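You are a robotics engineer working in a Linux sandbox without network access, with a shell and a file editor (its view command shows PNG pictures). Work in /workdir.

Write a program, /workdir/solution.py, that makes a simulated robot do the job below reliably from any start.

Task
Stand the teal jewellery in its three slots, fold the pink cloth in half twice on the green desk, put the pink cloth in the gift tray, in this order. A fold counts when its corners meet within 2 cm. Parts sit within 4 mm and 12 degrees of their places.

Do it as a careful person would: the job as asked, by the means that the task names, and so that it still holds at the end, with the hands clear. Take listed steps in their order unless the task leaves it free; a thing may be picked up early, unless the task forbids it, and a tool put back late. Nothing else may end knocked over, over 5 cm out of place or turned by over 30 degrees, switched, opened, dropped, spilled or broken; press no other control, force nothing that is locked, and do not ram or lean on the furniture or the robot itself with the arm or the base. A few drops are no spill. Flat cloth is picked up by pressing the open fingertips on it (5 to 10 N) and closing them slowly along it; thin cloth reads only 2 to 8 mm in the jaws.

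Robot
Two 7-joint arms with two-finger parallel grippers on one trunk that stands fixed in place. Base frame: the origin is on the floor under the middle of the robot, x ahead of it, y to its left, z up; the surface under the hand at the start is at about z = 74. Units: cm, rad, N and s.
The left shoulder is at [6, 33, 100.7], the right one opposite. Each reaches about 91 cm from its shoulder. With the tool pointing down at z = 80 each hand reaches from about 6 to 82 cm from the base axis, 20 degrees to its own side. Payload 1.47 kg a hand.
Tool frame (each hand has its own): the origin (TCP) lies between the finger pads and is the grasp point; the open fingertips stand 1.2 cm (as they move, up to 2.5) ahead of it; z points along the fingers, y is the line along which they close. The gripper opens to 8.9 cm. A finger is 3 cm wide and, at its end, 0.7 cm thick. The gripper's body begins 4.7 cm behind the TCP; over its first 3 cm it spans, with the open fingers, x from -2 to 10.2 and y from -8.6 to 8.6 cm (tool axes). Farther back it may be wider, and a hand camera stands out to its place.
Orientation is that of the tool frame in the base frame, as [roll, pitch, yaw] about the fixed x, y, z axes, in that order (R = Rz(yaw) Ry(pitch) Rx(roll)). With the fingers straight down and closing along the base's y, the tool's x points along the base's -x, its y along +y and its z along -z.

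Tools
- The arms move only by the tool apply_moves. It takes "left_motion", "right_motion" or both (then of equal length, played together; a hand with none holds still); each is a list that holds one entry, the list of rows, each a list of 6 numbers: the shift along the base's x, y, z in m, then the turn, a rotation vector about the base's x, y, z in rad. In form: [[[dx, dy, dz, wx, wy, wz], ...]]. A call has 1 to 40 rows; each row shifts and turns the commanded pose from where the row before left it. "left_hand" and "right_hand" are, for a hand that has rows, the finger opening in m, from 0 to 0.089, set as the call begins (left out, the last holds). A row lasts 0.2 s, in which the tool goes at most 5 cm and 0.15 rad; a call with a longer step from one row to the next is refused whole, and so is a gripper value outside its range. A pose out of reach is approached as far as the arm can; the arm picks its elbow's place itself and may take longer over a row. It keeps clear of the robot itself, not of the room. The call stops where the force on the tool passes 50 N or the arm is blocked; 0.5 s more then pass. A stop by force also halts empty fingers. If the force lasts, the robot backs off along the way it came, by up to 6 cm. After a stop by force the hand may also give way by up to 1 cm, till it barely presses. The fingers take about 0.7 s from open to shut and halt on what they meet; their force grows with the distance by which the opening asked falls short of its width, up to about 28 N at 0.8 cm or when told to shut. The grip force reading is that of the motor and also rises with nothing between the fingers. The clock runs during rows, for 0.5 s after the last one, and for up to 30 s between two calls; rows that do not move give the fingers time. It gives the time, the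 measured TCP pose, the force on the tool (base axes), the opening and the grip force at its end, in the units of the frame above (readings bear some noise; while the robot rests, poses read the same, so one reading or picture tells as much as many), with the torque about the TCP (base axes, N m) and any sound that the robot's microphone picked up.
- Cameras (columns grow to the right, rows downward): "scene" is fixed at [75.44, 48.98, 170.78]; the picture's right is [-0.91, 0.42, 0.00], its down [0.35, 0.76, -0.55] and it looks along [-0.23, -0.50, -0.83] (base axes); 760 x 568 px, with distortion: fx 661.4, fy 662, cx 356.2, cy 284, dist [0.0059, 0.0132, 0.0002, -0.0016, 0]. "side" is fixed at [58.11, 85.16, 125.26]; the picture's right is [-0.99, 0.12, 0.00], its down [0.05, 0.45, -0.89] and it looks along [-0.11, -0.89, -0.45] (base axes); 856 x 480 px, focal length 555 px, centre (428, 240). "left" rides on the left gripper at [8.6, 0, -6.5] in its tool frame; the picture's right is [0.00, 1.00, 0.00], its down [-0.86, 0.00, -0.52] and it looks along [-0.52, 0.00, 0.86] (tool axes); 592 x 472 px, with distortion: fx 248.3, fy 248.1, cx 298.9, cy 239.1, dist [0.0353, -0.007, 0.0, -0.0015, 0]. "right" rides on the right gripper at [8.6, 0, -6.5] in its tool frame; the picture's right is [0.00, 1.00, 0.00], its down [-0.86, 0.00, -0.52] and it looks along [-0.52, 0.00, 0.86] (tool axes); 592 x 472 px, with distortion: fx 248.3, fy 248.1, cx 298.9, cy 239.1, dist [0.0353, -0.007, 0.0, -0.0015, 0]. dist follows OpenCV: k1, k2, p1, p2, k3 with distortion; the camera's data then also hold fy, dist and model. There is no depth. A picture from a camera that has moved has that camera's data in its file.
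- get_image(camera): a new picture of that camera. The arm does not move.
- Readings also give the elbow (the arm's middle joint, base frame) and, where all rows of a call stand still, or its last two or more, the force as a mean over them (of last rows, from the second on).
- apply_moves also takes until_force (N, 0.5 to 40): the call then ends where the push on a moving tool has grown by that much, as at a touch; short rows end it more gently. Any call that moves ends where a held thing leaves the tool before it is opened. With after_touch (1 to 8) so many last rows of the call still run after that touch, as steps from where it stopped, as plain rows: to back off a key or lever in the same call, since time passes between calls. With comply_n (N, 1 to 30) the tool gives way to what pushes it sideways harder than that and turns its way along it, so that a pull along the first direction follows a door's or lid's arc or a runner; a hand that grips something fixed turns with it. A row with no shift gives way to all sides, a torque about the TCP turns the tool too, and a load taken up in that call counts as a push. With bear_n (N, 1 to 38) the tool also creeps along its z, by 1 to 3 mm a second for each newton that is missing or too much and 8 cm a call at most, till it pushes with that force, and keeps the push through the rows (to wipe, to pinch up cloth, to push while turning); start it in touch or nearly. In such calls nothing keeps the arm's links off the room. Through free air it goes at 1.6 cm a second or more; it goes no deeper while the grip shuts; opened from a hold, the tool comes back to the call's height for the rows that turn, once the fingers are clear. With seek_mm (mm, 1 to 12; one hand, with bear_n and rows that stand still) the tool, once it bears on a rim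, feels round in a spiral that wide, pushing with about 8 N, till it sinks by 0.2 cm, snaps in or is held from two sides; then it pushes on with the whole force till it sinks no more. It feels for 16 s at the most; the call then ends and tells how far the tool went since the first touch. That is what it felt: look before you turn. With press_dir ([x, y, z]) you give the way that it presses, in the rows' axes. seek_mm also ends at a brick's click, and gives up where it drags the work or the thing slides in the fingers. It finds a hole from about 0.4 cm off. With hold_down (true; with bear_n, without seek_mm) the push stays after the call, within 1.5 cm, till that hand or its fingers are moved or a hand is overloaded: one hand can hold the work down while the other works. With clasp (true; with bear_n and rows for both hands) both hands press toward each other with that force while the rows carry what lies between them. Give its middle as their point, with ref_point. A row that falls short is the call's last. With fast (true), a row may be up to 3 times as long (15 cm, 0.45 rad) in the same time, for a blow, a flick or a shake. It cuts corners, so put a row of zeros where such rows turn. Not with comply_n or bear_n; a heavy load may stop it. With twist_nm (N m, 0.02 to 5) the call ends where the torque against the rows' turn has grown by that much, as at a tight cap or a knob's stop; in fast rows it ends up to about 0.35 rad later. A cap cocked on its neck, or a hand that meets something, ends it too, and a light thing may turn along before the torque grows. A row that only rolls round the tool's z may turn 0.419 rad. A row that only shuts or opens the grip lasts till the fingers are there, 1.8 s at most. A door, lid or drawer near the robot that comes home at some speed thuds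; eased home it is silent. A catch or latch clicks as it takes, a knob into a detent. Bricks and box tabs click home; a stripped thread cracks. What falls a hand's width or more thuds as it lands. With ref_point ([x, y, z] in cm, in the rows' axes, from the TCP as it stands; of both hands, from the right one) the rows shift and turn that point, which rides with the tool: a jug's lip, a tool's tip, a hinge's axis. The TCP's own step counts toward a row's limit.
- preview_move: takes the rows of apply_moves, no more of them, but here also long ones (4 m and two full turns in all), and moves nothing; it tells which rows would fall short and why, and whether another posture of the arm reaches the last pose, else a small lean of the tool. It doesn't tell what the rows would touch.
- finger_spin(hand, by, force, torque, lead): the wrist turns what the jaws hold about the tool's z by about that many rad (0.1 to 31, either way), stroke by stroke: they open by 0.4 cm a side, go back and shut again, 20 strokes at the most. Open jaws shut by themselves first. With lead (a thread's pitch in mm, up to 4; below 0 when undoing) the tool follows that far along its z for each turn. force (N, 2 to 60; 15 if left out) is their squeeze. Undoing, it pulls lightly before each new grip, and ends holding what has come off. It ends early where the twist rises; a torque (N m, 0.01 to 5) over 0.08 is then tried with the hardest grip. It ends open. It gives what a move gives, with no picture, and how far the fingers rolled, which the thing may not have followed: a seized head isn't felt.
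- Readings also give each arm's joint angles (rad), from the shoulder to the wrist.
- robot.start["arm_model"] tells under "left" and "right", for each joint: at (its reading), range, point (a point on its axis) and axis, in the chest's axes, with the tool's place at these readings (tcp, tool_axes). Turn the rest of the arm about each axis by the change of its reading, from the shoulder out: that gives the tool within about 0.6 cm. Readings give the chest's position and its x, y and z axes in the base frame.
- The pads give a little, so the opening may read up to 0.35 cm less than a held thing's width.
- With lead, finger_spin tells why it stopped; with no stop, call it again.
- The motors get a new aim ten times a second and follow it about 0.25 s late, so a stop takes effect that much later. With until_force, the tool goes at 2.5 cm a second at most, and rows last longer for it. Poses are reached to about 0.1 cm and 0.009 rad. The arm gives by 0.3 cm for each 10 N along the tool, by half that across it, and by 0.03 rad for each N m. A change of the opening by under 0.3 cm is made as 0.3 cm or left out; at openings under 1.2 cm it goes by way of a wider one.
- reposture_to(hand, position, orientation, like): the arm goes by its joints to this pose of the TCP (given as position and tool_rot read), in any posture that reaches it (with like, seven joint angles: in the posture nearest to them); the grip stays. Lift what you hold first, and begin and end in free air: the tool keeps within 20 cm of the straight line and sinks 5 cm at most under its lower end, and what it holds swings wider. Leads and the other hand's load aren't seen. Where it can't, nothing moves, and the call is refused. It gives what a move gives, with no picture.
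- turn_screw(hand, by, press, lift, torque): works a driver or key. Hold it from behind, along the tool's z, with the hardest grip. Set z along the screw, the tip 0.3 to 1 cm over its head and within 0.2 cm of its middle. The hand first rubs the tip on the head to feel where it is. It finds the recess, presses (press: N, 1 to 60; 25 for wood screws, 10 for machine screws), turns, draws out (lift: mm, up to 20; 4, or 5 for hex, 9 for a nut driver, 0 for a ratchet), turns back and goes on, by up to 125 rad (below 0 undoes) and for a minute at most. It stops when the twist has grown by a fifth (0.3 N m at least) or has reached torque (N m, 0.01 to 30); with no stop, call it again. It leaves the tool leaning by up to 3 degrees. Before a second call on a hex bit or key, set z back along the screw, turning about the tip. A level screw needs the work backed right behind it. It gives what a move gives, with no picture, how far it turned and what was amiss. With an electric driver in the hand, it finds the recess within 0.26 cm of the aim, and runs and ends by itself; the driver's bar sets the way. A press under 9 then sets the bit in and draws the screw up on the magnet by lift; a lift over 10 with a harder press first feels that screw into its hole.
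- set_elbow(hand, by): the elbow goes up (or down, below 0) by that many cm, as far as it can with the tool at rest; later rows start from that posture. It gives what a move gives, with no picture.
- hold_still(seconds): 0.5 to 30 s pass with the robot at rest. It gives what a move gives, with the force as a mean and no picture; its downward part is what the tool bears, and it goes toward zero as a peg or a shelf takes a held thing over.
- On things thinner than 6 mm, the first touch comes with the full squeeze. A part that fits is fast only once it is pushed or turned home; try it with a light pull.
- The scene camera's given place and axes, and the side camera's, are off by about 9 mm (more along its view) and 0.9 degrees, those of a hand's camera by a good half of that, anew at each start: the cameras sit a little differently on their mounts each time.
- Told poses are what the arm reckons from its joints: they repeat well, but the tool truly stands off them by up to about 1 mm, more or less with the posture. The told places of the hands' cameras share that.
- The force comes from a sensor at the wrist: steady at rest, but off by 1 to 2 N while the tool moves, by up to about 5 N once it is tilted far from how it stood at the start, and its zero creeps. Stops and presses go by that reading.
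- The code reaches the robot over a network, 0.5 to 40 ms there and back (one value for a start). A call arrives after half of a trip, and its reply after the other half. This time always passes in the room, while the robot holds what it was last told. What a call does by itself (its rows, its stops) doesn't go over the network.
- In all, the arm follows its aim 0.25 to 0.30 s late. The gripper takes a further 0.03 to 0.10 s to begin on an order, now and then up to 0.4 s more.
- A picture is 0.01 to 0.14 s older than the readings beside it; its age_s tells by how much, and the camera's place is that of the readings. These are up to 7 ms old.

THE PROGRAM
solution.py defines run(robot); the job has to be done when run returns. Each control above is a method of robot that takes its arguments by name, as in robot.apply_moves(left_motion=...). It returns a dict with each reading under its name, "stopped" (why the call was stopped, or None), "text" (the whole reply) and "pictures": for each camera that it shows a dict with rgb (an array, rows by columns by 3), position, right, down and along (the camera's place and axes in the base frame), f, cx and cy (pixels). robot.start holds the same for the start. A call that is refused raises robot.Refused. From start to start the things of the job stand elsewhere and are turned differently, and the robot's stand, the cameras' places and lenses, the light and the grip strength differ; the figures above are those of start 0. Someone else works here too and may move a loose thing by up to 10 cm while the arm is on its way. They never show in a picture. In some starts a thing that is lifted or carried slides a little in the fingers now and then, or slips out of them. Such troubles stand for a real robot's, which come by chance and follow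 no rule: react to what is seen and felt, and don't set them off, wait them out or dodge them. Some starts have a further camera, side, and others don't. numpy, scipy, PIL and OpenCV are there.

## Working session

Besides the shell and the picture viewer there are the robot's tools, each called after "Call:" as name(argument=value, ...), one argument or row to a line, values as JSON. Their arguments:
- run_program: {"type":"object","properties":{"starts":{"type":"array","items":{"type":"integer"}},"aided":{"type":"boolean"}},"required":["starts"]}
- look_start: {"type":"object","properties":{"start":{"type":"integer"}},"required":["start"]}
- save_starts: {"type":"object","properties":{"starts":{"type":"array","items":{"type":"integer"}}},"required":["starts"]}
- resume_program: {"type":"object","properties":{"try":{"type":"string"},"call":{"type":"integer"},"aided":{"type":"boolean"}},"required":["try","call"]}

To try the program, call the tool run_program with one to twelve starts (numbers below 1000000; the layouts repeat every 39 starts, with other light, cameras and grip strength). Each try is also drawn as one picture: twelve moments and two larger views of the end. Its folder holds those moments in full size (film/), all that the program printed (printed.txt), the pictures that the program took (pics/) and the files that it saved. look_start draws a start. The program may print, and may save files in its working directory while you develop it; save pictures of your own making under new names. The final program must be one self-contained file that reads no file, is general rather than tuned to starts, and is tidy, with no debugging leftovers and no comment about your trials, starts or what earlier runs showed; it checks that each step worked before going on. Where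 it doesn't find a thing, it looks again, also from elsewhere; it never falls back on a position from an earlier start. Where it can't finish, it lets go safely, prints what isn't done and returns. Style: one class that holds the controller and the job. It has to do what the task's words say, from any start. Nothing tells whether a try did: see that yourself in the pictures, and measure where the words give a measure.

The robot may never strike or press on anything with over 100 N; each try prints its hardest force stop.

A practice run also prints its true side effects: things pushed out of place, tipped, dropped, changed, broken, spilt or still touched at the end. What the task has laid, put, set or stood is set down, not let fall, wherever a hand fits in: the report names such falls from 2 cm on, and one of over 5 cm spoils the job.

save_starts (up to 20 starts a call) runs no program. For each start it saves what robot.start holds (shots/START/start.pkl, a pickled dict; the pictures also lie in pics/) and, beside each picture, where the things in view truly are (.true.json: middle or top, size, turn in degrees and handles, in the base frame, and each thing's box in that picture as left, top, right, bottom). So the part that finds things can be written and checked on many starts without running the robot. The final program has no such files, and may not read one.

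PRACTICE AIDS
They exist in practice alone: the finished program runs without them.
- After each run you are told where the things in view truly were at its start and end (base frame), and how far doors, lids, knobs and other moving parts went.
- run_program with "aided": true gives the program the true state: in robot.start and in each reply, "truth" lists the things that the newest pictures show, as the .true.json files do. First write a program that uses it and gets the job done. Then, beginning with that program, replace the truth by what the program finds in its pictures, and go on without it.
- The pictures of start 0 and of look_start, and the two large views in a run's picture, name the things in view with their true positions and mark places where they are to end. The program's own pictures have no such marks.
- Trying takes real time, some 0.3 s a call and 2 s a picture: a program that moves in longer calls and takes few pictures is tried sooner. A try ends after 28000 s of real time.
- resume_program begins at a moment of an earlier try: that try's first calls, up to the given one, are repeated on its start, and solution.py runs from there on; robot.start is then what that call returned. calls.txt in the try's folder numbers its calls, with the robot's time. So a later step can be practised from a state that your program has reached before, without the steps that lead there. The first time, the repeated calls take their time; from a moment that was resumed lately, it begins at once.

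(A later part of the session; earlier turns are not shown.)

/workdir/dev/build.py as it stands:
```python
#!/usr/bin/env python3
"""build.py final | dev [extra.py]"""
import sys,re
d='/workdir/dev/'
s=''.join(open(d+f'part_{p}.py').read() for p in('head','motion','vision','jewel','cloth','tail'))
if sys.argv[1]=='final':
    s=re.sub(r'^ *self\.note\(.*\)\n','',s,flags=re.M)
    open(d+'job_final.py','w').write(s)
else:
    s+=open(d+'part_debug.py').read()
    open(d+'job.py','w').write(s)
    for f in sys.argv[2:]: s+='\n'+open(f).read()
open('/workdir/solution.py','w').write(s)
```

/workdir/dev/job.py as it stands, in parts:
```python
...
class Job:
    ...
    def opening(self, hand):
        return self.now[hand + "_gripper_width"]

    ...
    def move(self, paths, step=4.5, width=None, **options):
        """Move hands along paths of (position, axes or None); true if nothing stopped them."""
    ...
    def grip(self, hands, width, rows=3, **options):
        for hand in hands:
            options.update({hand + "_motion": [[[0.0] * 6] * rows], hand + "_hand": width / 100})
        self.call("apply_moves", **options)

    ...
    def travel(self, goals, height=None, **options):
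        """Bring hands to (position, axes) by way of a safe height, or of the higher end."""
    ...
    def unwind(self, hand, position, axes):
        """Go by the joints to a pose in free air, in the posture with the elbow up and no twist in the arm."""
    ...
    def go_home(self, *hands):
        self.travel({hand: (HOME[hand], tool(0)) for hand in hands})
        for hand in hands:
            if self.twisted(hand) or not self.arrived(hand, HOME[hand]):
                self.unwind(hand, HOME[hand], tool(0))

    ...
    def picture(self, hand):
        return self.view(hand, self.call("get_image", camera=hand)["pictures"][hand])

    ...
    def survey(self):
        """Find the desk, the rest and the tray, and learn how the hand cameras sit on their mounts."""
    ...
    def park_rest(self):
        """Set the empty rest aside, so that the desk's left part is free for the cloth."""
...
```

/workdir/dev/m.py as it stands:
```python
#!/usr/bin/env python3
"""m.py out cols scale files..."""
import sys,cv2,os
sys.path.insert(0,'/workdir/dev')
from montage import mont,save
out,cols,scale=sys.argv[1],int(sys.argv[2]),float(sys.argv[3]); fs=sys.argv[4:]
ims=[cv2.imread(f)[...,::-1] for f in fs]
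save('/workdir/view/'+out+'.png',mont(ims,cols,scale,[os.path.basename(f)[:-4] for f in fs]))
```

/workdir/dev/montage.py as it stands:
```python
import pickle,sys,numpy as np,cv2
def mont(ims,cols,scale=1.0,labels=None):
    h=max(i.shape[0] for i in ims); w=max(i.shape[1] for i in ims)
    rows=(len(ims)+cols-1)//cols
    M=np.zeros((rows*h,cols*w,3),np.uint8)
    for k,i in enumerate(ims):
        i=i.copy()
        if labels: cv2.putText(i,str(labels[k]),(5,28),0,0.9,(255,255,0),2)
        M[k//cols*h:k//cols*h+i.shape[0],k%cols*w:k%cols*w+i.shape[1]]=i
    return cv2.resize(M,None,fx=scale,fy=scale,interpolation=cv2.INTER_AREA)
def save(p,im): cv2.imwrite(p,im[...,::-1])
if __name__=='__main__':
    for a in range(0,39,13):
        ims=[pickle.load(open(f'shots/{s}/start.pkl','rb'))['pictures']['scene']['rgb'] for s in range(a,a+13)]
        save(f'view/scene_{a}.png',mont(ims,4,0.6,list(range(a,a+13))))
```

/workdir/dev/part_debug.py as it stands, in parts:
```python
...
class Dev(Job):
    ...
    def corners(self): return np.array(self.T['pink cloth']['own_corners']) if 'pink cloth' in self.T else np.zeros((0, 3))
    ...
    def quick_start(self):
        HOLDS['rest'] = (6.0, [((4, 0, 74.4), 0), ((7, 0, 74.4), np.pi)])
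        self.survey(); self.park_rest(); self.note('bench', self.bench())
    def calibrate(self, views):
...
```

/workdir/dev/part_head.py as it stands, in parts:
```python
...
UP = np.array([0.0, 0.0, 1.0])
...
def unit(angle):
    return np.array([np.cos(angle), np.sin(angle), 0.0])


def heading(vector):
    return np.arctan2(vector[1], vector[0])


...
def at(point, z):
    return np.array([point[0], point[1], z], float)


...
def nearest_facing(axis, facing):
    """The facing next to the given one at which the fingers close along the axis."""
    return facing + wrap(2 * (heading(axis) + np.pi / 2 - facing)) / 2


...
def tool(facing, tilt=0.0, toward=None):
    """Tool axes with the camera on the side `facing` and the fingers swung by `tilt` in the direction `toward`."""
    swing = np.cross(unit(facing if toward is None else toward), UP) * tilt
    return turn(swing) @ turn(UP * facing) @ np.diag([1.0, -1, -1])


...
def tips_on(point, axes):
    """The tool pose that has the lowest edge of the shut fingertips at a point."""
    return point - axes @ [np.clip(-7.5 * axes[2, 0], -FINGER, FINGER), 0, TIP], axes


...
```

```bash
cd /workdir; python3 dev/m.py a 4 1 runs/025_start104/c*top.jpg runs/025_start113/c*top.jpg;  python3 dev/m.py b 3 0.6 runs/025_start104/c*s*.jpg runs/025_start113/c*s*.jpg; grep -v '^   ' runs/025_start104/log.txt | grep -v "pic \|mount\|true off" | cut -c1-200; sed -n '/bench/,$p' runs/025_start113/log.txt | cut -c1-200 | head -60; grep -n "" runs/025_start101/log.txt | sed -n '38,60p' | cut -c1-200
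```

```text
  45.0 #28 relocated rest [-27.41  44.38   0.53]
  71.2 #49 relocated rest [-27.61  45.75   0.53]
  96.7 #62 relocated rest [-0.04  0.07  0.  ]
  96.7 #62 bench [29.98 20.66 74.  ]
 100.7 #65 TOP 1 0.28 [[64.3, 10.0, 74.1], [56.7, 16.1, 74.1], [64.7, 31.3, 74.1], [68.5, 28.9, 74.1]]
 100.7 #65 pair -0.73 [58.07  9.81  1.66] [61.23 32.83  1.92]
 117.0 #72 PINCH True 0.15 0.78
 125.5 #76 span 22.88 -1.0 [-0.3 -2.2  0.2] [ 0.4  2.5 -0.1]
 139.2 #84 TOP 3 0.7 [[37.4, 7.6, 74.2], [55.4, 11.1, 74.1], [46.0, 38.9, 74.1], [43.2, 29.7, 74.1]]
 139.2 #84 pair 0.74 [55.18 11.42  1.81] [45.9  38.92  1.71]
 148.8 #90 PINCH False 0.0 0.15
 154.9 #95 TOP 4 0.7 [[38.3, 8.1, 74.1], [55.9, 11.5, 74.1], [46.4, 39.0, 74.1], [43.5, 29.9, 74.2]]
 154.9 #95 pair 0.81 [55.42 11.73  1.81] [46.2  38.94  1.67]
 164.1 #101 PINCH False 0.0 0.18
 169.8 #106 TOP 5 0.69 [[39.7, 7.8, 74.2], [56.7, 12.2, 74.1], [46.6, 38.5, 74.1], [43.6, 29.7, 74.2]]
 169.8 #106 real 433.1
  49.0 #26 bench [44.85 21.34 74.  ]
     52.8 #27 apply l n13 [ 54.81  35.36 104.43] F [ 0.2 -0.1 -0.1] w 8.88 0.1 q [ 0.4  -0.3  -0.42  2.26 -0.17  0.72  0.07] 
     52.8 #27 apply r n13 [ 54.89   7.4  104.54] F [ 0.1 -0.3  0.1] w 8.88 0.0 q [ 0.29  0.35  0.6   1.54 -0.59  1.07  1.06] 
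  52.8 #28 pic 13 left
  52.8 #29 pic 14 right
  52.8 #29 TOP 1 0.21 [[76.3, 13.0, 74.1], [68.0, 20.2, 74.1], [75.6, 33.9, 74.1], [73.7, 31.6, 77.1]]
  52.8 #29 pair -0.82 [75.95 11.97  1.29] [73.36 35.18  1.57]
     56.6 #30 apply l n9 [73.43 32.17 82.52] F [0. 0. 0.] w 3.17 0.1 q [ 0.22  0.9  -0.35  1.16  0.3   1.13 -0.14] 
     56.6 #30 apply r n9 [73.05 13.16 82.99] F [0.  0.  0.2] w 3.17 0.0 q [ 0.4   1.12  0.43  0.99 -0.9   0.6   0.78] 
     57.6 #31 apply l n2 [73.39 32.19 77.67] F [ 0.1 -0.3 -0.1] w 3.17 0.0 q [ 0.24  0.97 -0.36  1.18  0.34  1.05 -0.16] 
     57.6 #31 apply r n2 [73.07 13.26 78.12] F [ 0.5 -0.1  0.3] w 3.17 0.0 q [ 0.42  1.21  0.38  0.95 -0.92  0.54  0.82] 
     59.1 #32 apply l n3 [73.44 32.21 76.85] F [0.  0.  1.5] w 3.17 1.0 q [ 0.23  0.98 -0.35  1.18  0.35  1.03 -0.17] stopped in row 3 (left hand): the force on the tool changed by as much
     59.1 #32 apply r n3 [73.05 13.2  77.02] F [ 0.2 -0.4  0.4] w 3.17 0.1 q [ 0.43  1.23  0.37  0.94 -0.93  0.52  0.82] stopped in row 3 (left hand): the force on the tool changed by as much
     60.3 #33 apply l n3 [73.54 32.16 76.79] F [-0.7  0.   6.2] w 3.19 0.8 q [ 0.23  0.98 -0.35  1.18  0.35  1.03 -0.17] 
     60.3 #33 apply r n3 [73.15 13.23 76.92] F [-0.5 -0.6  5.5] w 3.19 0.0 q [ 0.43  1.24  0.37  0.93 -0.92  0.52  0.81] 
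     61.8 #34 apply l n2 [73.57 32.09 76.84] F [-0.4 -0.7  6.4] w 0.68 4.2 q [ 0.23  0.98 -0.35  1.19  0.35  1.02 -0.17] 
     61.8 #34 apply r n2 [73.18 13.34 76.91] F [0.1 0.1 7. ] w 0.48 3.1 q [ 0.43  1.24  0.37  0.93 -0.92  0.52  0.81] 
     67.8 #35 apply l n3 [73.57 32.09 76.84] F [-0.5 -0.8  6.6] w 0.65 3.4 q [ 0.23  0.98 -0.35  1.19  0.35  1.02 -0.17] 
     67.8 #35 apply r n3 [73.18 13.34 76.91] F [0.2 0.2 6.9] w 0.48 3.4 q [ 0.43  1.24  0.37  0.93 -0.92  0.52  0.81] 
     68.9 #36 apply l n3 [73.57 32.09 76.84] F [-0.4 -0.9  6.5] w 0.65 3.5 q [ 0.23  0.98 -0.35  1.19  0.35  1.02 -0.17] 
     68.9 #36 apply r n3 [73.18 13.34 76.91] F [0.3 0.1 6.9] w 0.48 3.6 q [ 0.43  1.24  0.37  0.93 -0.92  0.52  0.81] 
  68.9 #36 PINCH True 0.65 0.48
     70.3 #37 apply l n4 [73.45 32.18 85.5 ] F [ 0.2 -0.2  0.1] w 0.0 17.8 q [ 0.23  0.87 -0.37  1.13  0.3   1.19 -0.15] stopped in row 4 (left hand): the held thing left the tool; the comman
     70.3 #37 apply r n4 [73.05 13.18 85.28] F [ 0.4 -0.1  0. ] w 0.16 28.3 q [ 0.4   1.08  0.42  1.   -0.85  0.62  0.74] stopped in row 4 (left hand): the held thing left the tool; the comman
     73.6 #38 apply l n10 [ 54.84  29.53 107.48] F [ 0.   0.  -0.1] w 0.0 17.6 q [ 0.47  0.04 -0.41  1.69  0.02  1.42 -0.01] 
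     73.6 #38 apply r n10 [ 55.82  12.88 107.67] F [ 0.3 -0.1 -0.2] w 0.16 28.0 q [ 0.34  0.61  0.68  1.07 -0.42  1.31  0.64] 
     75.2 #39 apply l n3 [ 54.84  29.53 107.48] F [-0.1 -0.1 -0.1] w 2.48 0.0 q [ 0.47  0.04 -0.41  1.69  0.02  1.42 -0.01] 
     75.2 #39 apply r n3 [ 55.82  12.89 107.68] F [ 0.1 -0.2 -0.1] w 2.48 0.1 q [ 0.35  0.62  0.68  1.05 -0.42  1.32  0.64] 
     77.5 #40 apply l n7 [ 57.1   29.46 113.01] F [ 0.1  0.  -0.2] w 2.48 0.1 q [ 0.43  0.17 -0.41  1.38  0.07  1.61 -0.04]  right hand out of reach, approached as far as the arm can: row 5 (row 5: th
     77.5 #40 apply r n7 [ 57.77  12.96 112.4 ] F [0.1 0.  0. ] w 2.48 0.0 q [ 0.61  0.89  0.56  0.37 -0.47  1.67  0.52]  right hand out of reach, approached as far as the arm can: row 5 (row 5: the a
     80.8 #41 apply l n6 [ 54.88  35.47 104.47] F [ 0.1 -0.2  0. ] w 8.88 0.1 q [ 0.39 -0.3  -0.41  2.25 -0.16  0.73  0.07] 
     80.8 #41 apply r n6 [ 54.94   7.29 104.47] F [ 0.2 -0.1 -0.1] w 8.83 0.2 q [ 0.22  0.36  0.69  1.55 -0.64  1.08  1.08] 
  80.8 #42 pic 15 left
  80.8 #43 pic 16 right
  80.8 #43 TOP 2 0.22 [[62.2, 8.8, 74.1], [52.0, 4.2, 74.1], [53.4, 15.0, 74.1], [55.0, 10.4, 74.0]]
  80.8 #43 real 228.93
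38:     52.7 #33 apply r n6 [44.87  6.12 90.44] F [-3.1 -9.9  3.8] w 8.89 0.1 q [ 0.41  0.31  0.43  1.87 -0.18  0.93  2.26]  right hand out of reach, approached as far as the arm can: row 2 (row 2: th
39:     53.5 #34 apply r n29 [44.86  6.12 90.44] F [-3.1 -9.9  3.7] w 8.89 0.0 q [ 0.41  0.31  0.43  1.88 -0.18  0.93  2.26]  right hand out of reach, approached as far as the arm can: row 1 (row 1: t
40:     55.0 #35 apply r n3 [44.91  6.09 90.44] F [-2.9 -9.2  3.7] w 4.99 0.0 q [ 0.4   0.31  0.43  1.88 -0.18  0.92  2.26] 
41:     55.7 #36 apply r n27 [44.91  6.09 90.44] F [-2.8 -9.1  3.5] w 4.99 0.1 q [ 0.4   0.31  0.43  1.88 -0.18  0.92  2.26]  right hand out of reach, approached as far as the arm can: row 1 (row 1: t
42:     56.5 #37 apply r n40 [44.91  6.09 90.44] F [-2.9 -9.2  3.5] w 4.99 0.0 q [ 0.4   0.31  0.43  1.88 -0.18  0.92  2.26]  right hand out of reach, approached as far as the arm can: row 1 (row 1: t
43:     57.2 #38 apply r n40 [44.91  6.09 90.44] F [-2.9 -9.3  3.6] w 4.99 0.0 q [ 0.4   0.31  0.43  1.88 -0.18  0.92  2.26]  right hand out of reach, approached as far as the arm can: row 1 (row 1: t
44:     57.9 #39 apply r n40 [44.91  6.09 90.44] F [-2.9 -9.3  3.7] w 4.99 0.1 q [ 0.4   0.31  0.43  1.88 -0.18  0.92  2.26]  right hand out of reach, approached as far as the arm can: row 1 (row 1: t
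45:     58.7 #40 apply r n40 [44.91  6.09 90.44] F [-2.8 -9.1  3.6] w 4.99 0.1 q [ 0.4   0.31  0.43  1.88 -0.18  0.92  2.26]  right hand out of reach, approached as far as the arm can: row 1 (row 1: t
46:     59.4 #41 apply r n5 [44.91  6.09 90.44] F [-2.6 -9.1  3.6] w 4.99 0.1 q [ 0.4   0.31  0.43  1.88 -0.18  0.92  2.26]  right hand out of reach, approached as far as the arm can: row 1 (row 1: th
47:     60.9 #42 apply r n3 [44.9   6.11 90.44] F [-3.5 -9.7  3.9] w 8.89 0.1 q [ 0.41  0.31  0.43  1.87 -0.18  0.93  2.27] 
48:     62.2 #43 apply r n4 [44.56  4.85 95.04] F [  7.5  -7.4 -33.3] w 8.89 0.1 q [ 0.43  0.3   0.41  1.73 -0.18  1.18  2.28] 
49:     63.4 #44 apply r n12 [45.2   1.04 97.28] F [ 2.5 -1.1  6.3] w 8.89 0.2 q [ 0.35  0.2   0.43  1.8  -0.15  1.19  2.07] stopped in row 4 (left hand): the force on the tool passed its limit a
50:  63.4 #45 pic 15 right
51:  63.4 #45 relocated rest [-2.54 53.3  -1.05]
52:     64.8 #46 apply r n1 [44.74  1.51 96.1 ] F [ 0.8 -6.2  2.9] w 8.89 0.0 q [ 0.36  0.21  0.43  1.81 -0.15  1.17  2.09] 
53:     65.9 #47 apply r n5 [44.81  4.32 94.02] F [  0.  -10.3   4.5] w 8.89 0.1 q [ 0.39  0.28  0.43  1.79 -0.16  1.11  2.2 ]  right hand out of reach, approached as far as the arm can: row 2 (row 2:
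54:  67.0 #49 pic 16 right
55:     68.0 #50 apply r n6 [44.81  4.31 94.02] F [-0.3 -9.8  4.4] w 8.89 0.1 q [ 0.39  0.28  0.43  1.8  -0.15  1.1   2.2 ]  right hand out of reach, approached as far as the arm can: row 2 (row 2: th
56:     68.7 #51 apply r n37 [44.9   4.37 93.98] F [ -0.9 -10.1   4.8] w 8.89 0.0 q [ 0.39  0.28  0.43  1.8  -0.16  1.1   2.2 ]  right hand out of reach, approached as far as the arm can: row 1 (row 1
57:     70.2 #52 apply r n3 [44.91  4.4  94.  ] F [ 0.  -9.8  5.3] w 4.99 0.1 q [ 0.39  0.28  0.43  1.79 -0.16  1.1   2.2 ] 
58:     71.0 #53 apply r n29 [44.91  4.4  94.  ] F [ 0.  -9.8  5.2] w 4.99 0.1 q [ 0.39  0.28  0.43  1.79 -0.16  1.1   2.2 ]  right hand out of reach, approached as far as the arm can: row 1 (row 1: t
59:     71.7 #54 apply r n40 [44.91  4.4  94.  ] F [ 0.2 -9.8  5.1] w 4.99 0.1 q [ 0.39  0.28  0.43  1.79 -0.16  1.1   2.2 ]  right hand out of reach, approached as far as the arm can: row 1 (row 1: t
60:     72.4 #55 apply r n40 [44.91  4.4  94.  ] F [-0.1 -9.8  5.1] w 4.99 0.1 q [ 0.39  0.28  0.43  1.79 -0.16  1.1   2.2 ]  right hand out of reach, approached as far as the arm can: row 1 (row 1: t[ WARN:0@0.021] global loadsave.cpp:275 findDecoder imread_('runs/025_start113/c*s*.jpg'): can't open/read file: check file path/integrity
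Traceback (most recent call last):
  File "/workdir/dev/m.py", line 7, in <module>
    ims=[cv2.imread(f)[...,::-1] for f in fs]
         ~~~~~~~~~~~~~^^^^^^^^^^
TypeError: 'NoneType' object is not subscriptable
```

View /workdir/view/a.png

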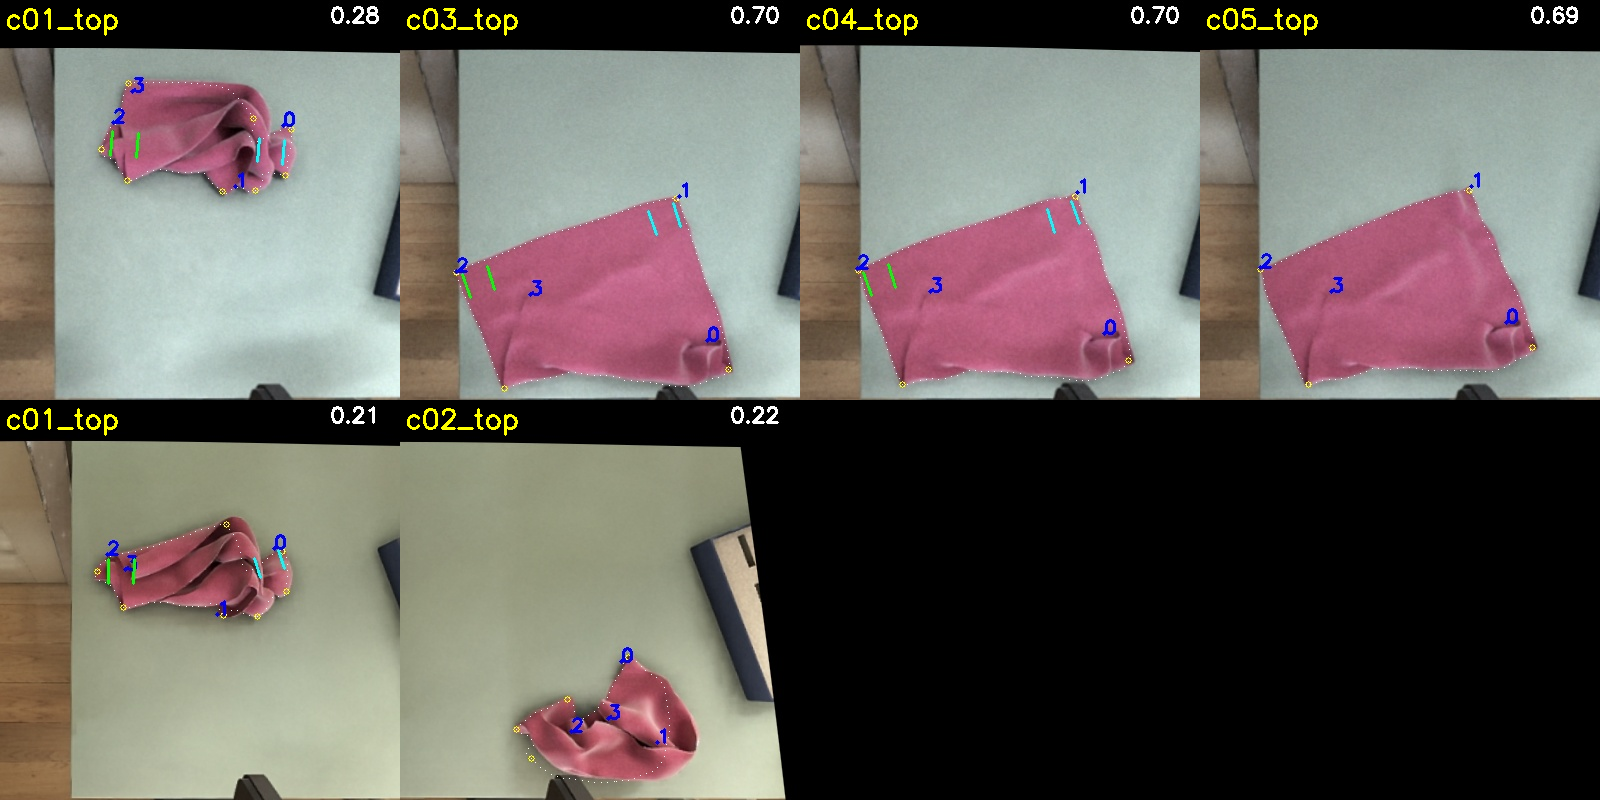

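View /workdir/view/b.png

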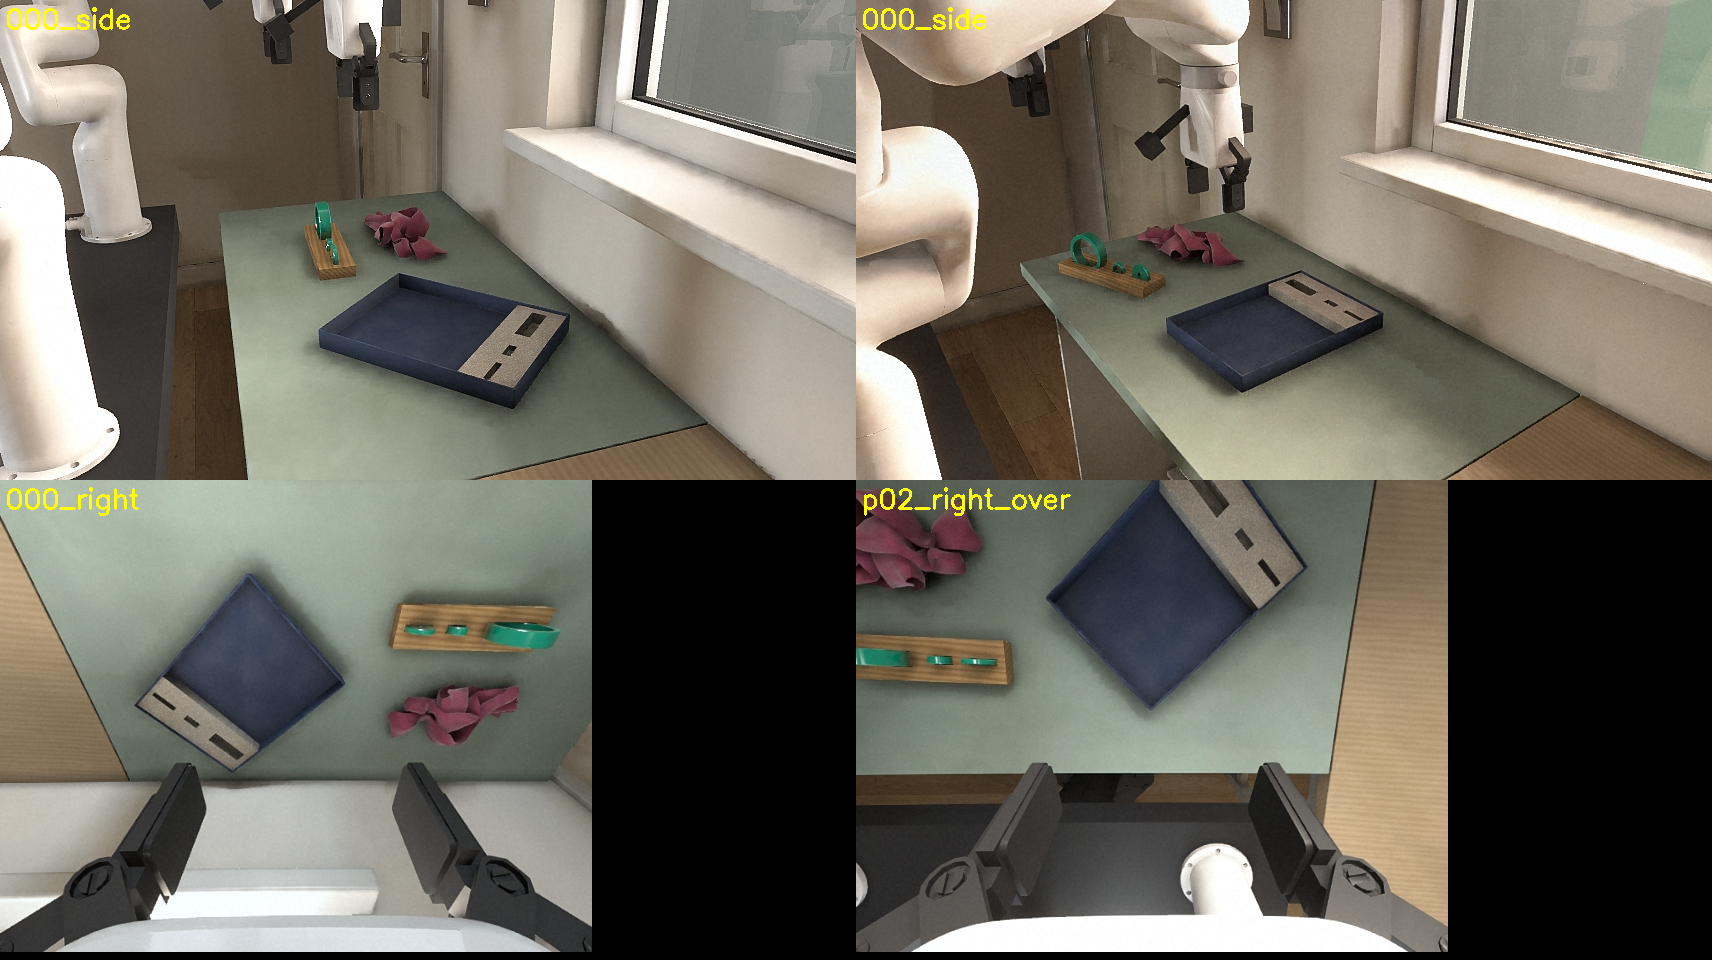

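```bash
cd /workdir; grep -n "" runs/025_start113/calls.txt | sed -n '32,39p' | cut -c1-300; python3 - <<'E'
p='/workdir/dev/part_debug.py'; s=open(p).read()
s=s.replace("self.survey(); self.park_rest()","self.survey(); self.go_home('left'); self.park_rest()")
open(p,'w').write(s)
E
cat > dev/x2.py <<'E'
def MAIN(j):
    j.pose=dict(desk=np.array([64.9,-6.2,0]))
    j.unwind('left',np.array([50,28,92.]),tool(0)); j.unwind('right',np.array([50,0,92.]),tool(0))
    j.picture('left')
    V=[(3.2,2.1,2.1,0.6,7),(4.4,2.83,1.8,0.6,7),(4.4,2.83,1.8,0,7),(4.0,2.4,1.8,0,7),(5,3.2,1.8,0,7),(4.4,3.8,1.8,0,7),(4.4,1.8,1.8,0,7),(3.2,2.1,2.1,0,7),(4.4,2.83,1.8,1.3,7),(4.4,4.6,1.8,0,7),(6,2.0,1.8,0,7),(4.4,2.83,1.0,0,10)]
    for w,a,b,mid,f in V:
        C=j.corners(); P={}
        for h,(i,n,m) in dict(left=(3,0,2),right=(0,3,1)).items():
            u=unit(heading(C[n]-C[i])); v=unit(heading(C[m]-C[i]))
            P[h]=tips_on(at(C[i]+a*u+b*v,74),tool(nearest_facing(u,0)))
        j.travel({h:(p+1.3*UP,R) for h,(p,R) in P.items()},width=w)
        j.move({h:[(p+0.2*UP,R)] for h,(p,R) in P.items()},step=0.5,until_force=3)
        k=dict(bear_n=f,press_dir=[0,0,-1])
        j.grip(P,w,**k); j.grip(P,mid,rows=2,**k); r1=[(j.opening(h),j.now[h+'_gripper_force']) for h in P]
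        print(j.now['text'],file=j.f)
        t=j.now['clock']
        if mid: j.grip(P,0,rows=2); print(j.now['text'],file=j.f)
        r2=[(j.opening(h),j.now[h+'_gripper_force']) for h in P]; t=j.now['clock']-t
        j.move({h:[(p+2*UP,R)] for h,(p,R) in P.items()},step=1)
        r3=[(j.opening(h),j.now[h+'_gripper_force']) for h in P]
        j.picture('left'); j.picture('right')
        j.move({h:[(p+0.4*UP,R)] for h,(p,R) in P.items()},step=1)
        j.grip(P,4); j.move({h:[(p+4*UP,R)] for h,(p,R) in P.items()},step=2)
        j.picture('left')
        print(w,a,b,mid,f,r1,r2,round(t,1),r3,j.corners()[[3,0]].tolist())
E
python3 dev/build.py dev dev/x2.py
```

```text
32:32 59.1 s apply_moves
33:33 60.3 s apply_moves
34:34 61.8 s apply_moves
35:35 67.8 s apply_moves
36:36 68.9 s apply_moves
37:37 70.3 s apply_moves
38:38 73.6 s apply_moves
39:39 75.2 s apply_moves
```

Call:
resume_program(
  try="014_start0",
  call=144,
  aided=true,
)

```text
start 0: the program ran to its end; ended at 424 s after 138 calls; force stops 0; side effects: gt cloth is still touched; picture: runs/026_start0/film.png
truly, at the start (base frame, cm): blue gift tray middle [65.7, -37.5, 75.4], turned -33.0 degrees; teal resin bangle middle [47.2, 20.8, 78.2], turned 95.0 degrees; teal resin ring middle [47.8, 13.4, 76.5], turned 95.0 degrees; teal resin pendant middle [48.3, 8.1, 76.7], turned 95.0 degrees; pink cloth middle [68.1, 21.7, 75.5], its own corners [[70.0, 11.8, 74.1], [63.8, 19.8, 74.2], [74.2, 33.5, 74.4], [70.9, 28.4, 74.6]], 25% lying open; green desk top [64.9, -6.2, 74.0], turned -90.0 degrees; gift tray top [63.7, -40.6, 74.4], turned -33.0 degrees; jewellery rest middle [47.6, 15.5, 75.0], turned -85.0 degrees
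truly, at the end (base frame, cm): blue gift tray middle [65.7, -37.5, 75.4], turned -33.0 degrees; teal resin bangle middle [45.5, -10.9, 78.2], turned 90.0 degrees; teal resin ring middle [45.5, -18.3, 76.5], turned 90.0 degrees; teal resin pendant middle [45.5, -23.8, 76.7], turned 90.0 degrees; pink cloth middle [63.0, 18.0, 74.4], its own corners [[47.6, 7.5, 74.1], [76.2, 3.3, 74.1], [77.0, 31.9, 74.6], [52.6, 25.5, 74.5]], 81% lying open; green desk top [64.9, -6.2, 74.0], turned -90.0 degrees; gift tray top [63.7, -40.6, 74.4], turned -33.0 degrees; jewellery rest middle [45.4, -16.3, 75.0], turned -90.0 degrees
3.2 2.1 2.1 0.6 7 [(0.65, 2.9), (0.6, 4.1)] [(0.16, 24.6), (0.6, 3.9)] 5.7 [(0.16, 24.2), (0.68, 6.3)] [[55.2, 28.2, 75.4], [53.5, 0.7, 74.2]]
4.4 2.83 1.8 0.6 7 [(0.83, 9.5), (0.36, 5.4)] [(0.83, 9.8), (0.36, 5.7)] 5.7 [(0.21, 27.3), (0.21, 27.9)] [[54.8, 27.6, 75.4], [53.3, 0.8, 74.1]]
4.4 2.83 1.8 0 7 [(0.21, 28.1), (0.23, 2.9)] [(0.21, 28.1), (0.23, 2.9)] 0.0 [(0.21, 28.4), (0.21, 27.6)] [[54.0, 27.9, 75.3], [53.0, 0.5, 74.2]]
4.0 2.4 1.8 0 7 [(0.39, 3.2), (0.39, 5.2)] [(0.39, 3.2), (0.39, 5.2)] 0.0 [(0.47, 6.4), (0.47, 8.1)] [[54.7, 26.4, 75.2], [52.7, 0.6, 74.1]]
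5 3.2 1.8 0 7 [(0.44, 5.7), (0.47, 5.8)] [(0.44, 5.7), (0.47, 5.8)] 0.0 [(0.47, 7.3), (0.52, 6.4)] [[54.4, 26.3, 75.0], [52.3, 1.7, 74.1]]
4.4 3.8 1.8 0 7 [(0.36, 7.0), (0.68, 6.7)] [(0.36, 7.0), (0.68, 6.7)] 0.0 [(0.44, 9.7), (0.75, 9.1)] [[53.9, 25.1, 74.9], [51.6, 2.9, 74.2]]
4.4 1.8 1.8 0 7 [(0.29, 10.6), (0.16, 2.6)] [(0.29, 10.6), (0.16, 2.6)] 0.0 [(0.29, 10.7), (0.0, 22.8)] [[53.9, 26.5, 74.6], [50.7, 4.1, 74.1]]
3.2 2.1 2.1 0 7 [(0.23, 27.8), (0.21, 27.9)] [(0.23, 27.8), (0.21, 27.9)] 0.0 [(0.23, 28.0), (0.21, 27.6)] [[53.7, 27.1, 74.7], [50.0, 4.2, 74.1]]
4.4 2.83 1.8 1.3 7 [(1.25, 1.0), (1.17, 0.1)] [(0.23, 27.7), (0.23, 4.5)] 5.7 [(0.23, 28.2), (0.23, 4.1)] [[53.2, 27.2, 74.7], [49.7, 4.6, 74.1]]
4.4 4.6 1.8 0 7 [(0.23, 27.9), (0.29, 27.4)] [(0.23, 27.9), (0.29, 27.4)] 0.0 [(0.23, 27.8), (0.31, 28.3)] [[52.6, 26.0, 74.8], [49.6, 4.3, 74.1]]
6 2.0 1.8 0 7 [(0.36, 14.5), (0.0, 22.5)] [(0.36, 14.5), (0.0, 22.5)] 0.0 [(0.31, 28.0), (0.0, 22.6)] [[52.8, 27.2, 74.4], [48.1, 7.0, 74.1]]
4.4 2.83 1.0 0 10 [(0.75, 20.6), (0.47, 6.2)] [(0.75, 20.6), (0.47, 6.2)] 0.0 [(0.29, 28.2), (0.21, 27.3)] [[52.6, 25.5, 74.5], [47.6, 7.5, 74.1]]
```

```bash
cd /workdir; sed -n '8,50p' runs/026_start0/log.txt | cut -c1-330; cat > dev/jaws.py <<'E'
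import sys,cv2,numpy as np,os
fs=sys.argv[2:]; cols=int(sys.argv[1])
ims=[]
for f in fs:
    im=cv2.imread(f)[150:410,170:430].copy(); cv2.putText(im,os.path.basename(f)[:6],(3,18),0,0.6,(0,255,255),2); ims.append(im)
while len(ims)%cols: ims.append(ims[0]*0)
cv2.imwrite('/workdir/view/a.png',np.vstack([np.hstack(ims[i:i+cols]) for i in range(0,len(ims),cols)]))
E
python3 dev/jaws.py 6 $(ls runs/026_start0/p0*.jpg | sed -n '2,25p')
```

```text
    248.7 #6 apply l n3 [57.6  26.83 76.58] F [-1.9 -0.4  8.6] w 3.28 0.8 q [ 0.11  0.47  0.01  2.05 -0.01  0.62  0.1 ] 
    248.7 #6 apply r n3 [57.    2.77 76.64] F [-1.2 -1.3  7.3] w 3.2 0.5 q [ 0.63  0.76 -0.02  1.55  0.01  0.83  0.62] 
    250.3 #7 apply l n2 [57.63 26.61 76.59] F [ 0.5 -2.4  6.1] w 0.65 2.9 q [ 0.11  0.47  0.02  2.04 -0.    0.62  0.1 ] 
    250.3 #7 apply r n2 [56.98  3.1  76.67] F [-0.3  2.3  6.2] w 0.6 4.1 q [ 0.63  0.76 -0.02  1.55  0.02  0.83  0.62] 
clock: 250.3
left_position: [57.63, 26.61, 76.59]
left_tool_rot: [3.136, -0.004, -0.025]
left_ft_force: [0.5, -2.4, 6.1]
left_mean force: [0.35, -2.43, 6.45]
left_torque: [-0.02, 0.01, 0.03]
left_gripper_width: 0.65
left_gripper_force: 2.9
left_joint angles: [0.106, 0.471, 0.016, 2.044, -0.003, 0.623, 0.098]
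left_elbow: [23.91, 31.0, 124.39]
right_position: [56.98, 3.1, 76.67]
right_tool_rot: [-3.135, -0.01, -0.018]
right_ft_force: [-0.3, 2.3, 6.2]
right_mean force: [-0.49, 2.25, 6.5]
right_torque: [0.21, -0.02, 0.0]
right_gripper_width: 0.6
right_gripper_force: 4.1
right_joint angles: [0.628, 0.757, -0.016, 1.546, 0.016, 0.826, 0.625]
right_elbow: [25.39, -19.01, 118.39]
left joints allow a turn about the tool's z of: [3.84, -3.665]
right joints allow a turn about the tool's z of: [2.793, -4.189]
chest position: [-0.02, -0.01, 100.73]
chest axes: [[1.0, 0.0, 0.0002], [0.0, 1.0, 0.0], [-0.0002, 0.0, 1.0]]
    256.0 #8 apply l n2 [57.59 26.49 76.57] F [ 0.2 -4.8  6. ] w 0.16 24.6 q [ 0.11  0.47  0.01  2.05 -0.01  0.62  0.1 ] 
    256.0 #8 apply r n2 [56.95  3.16 76.67] F [-0.3  3.2  5.8] w 0.6 3.9 q [ 0.63  0.76 -0.02  1.55  0.02  0.82  0.62] 
clock: 256.0
left_position: [57.59, 26.49, 76.57]
left_tool_rot: [3.138, -0.007, -0.025]
left_ft_force: [0.2, -4.8, 6.0]
left_mean force: [0.23, -4.61, 5.93]
left_torque: [-0.05, 0.08, 0.03]
left_gripper_width: 0.16
left_gripper_force: 24.6
left_joint angles: [0.11, 0.469, 0.014, 2.049, -0.005, 0.616, 0.103]
left_elbow: [23.8, 31.0, 124.48]
right_position: [56.95, 3.16, 76.67]
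right_tool_rot: [-3.133, -0.01, -0.016]
right_ft_force: [-0.3, 3.2, 5.8]
right_mean force: [-0.34, 3.13, 5.78]
```

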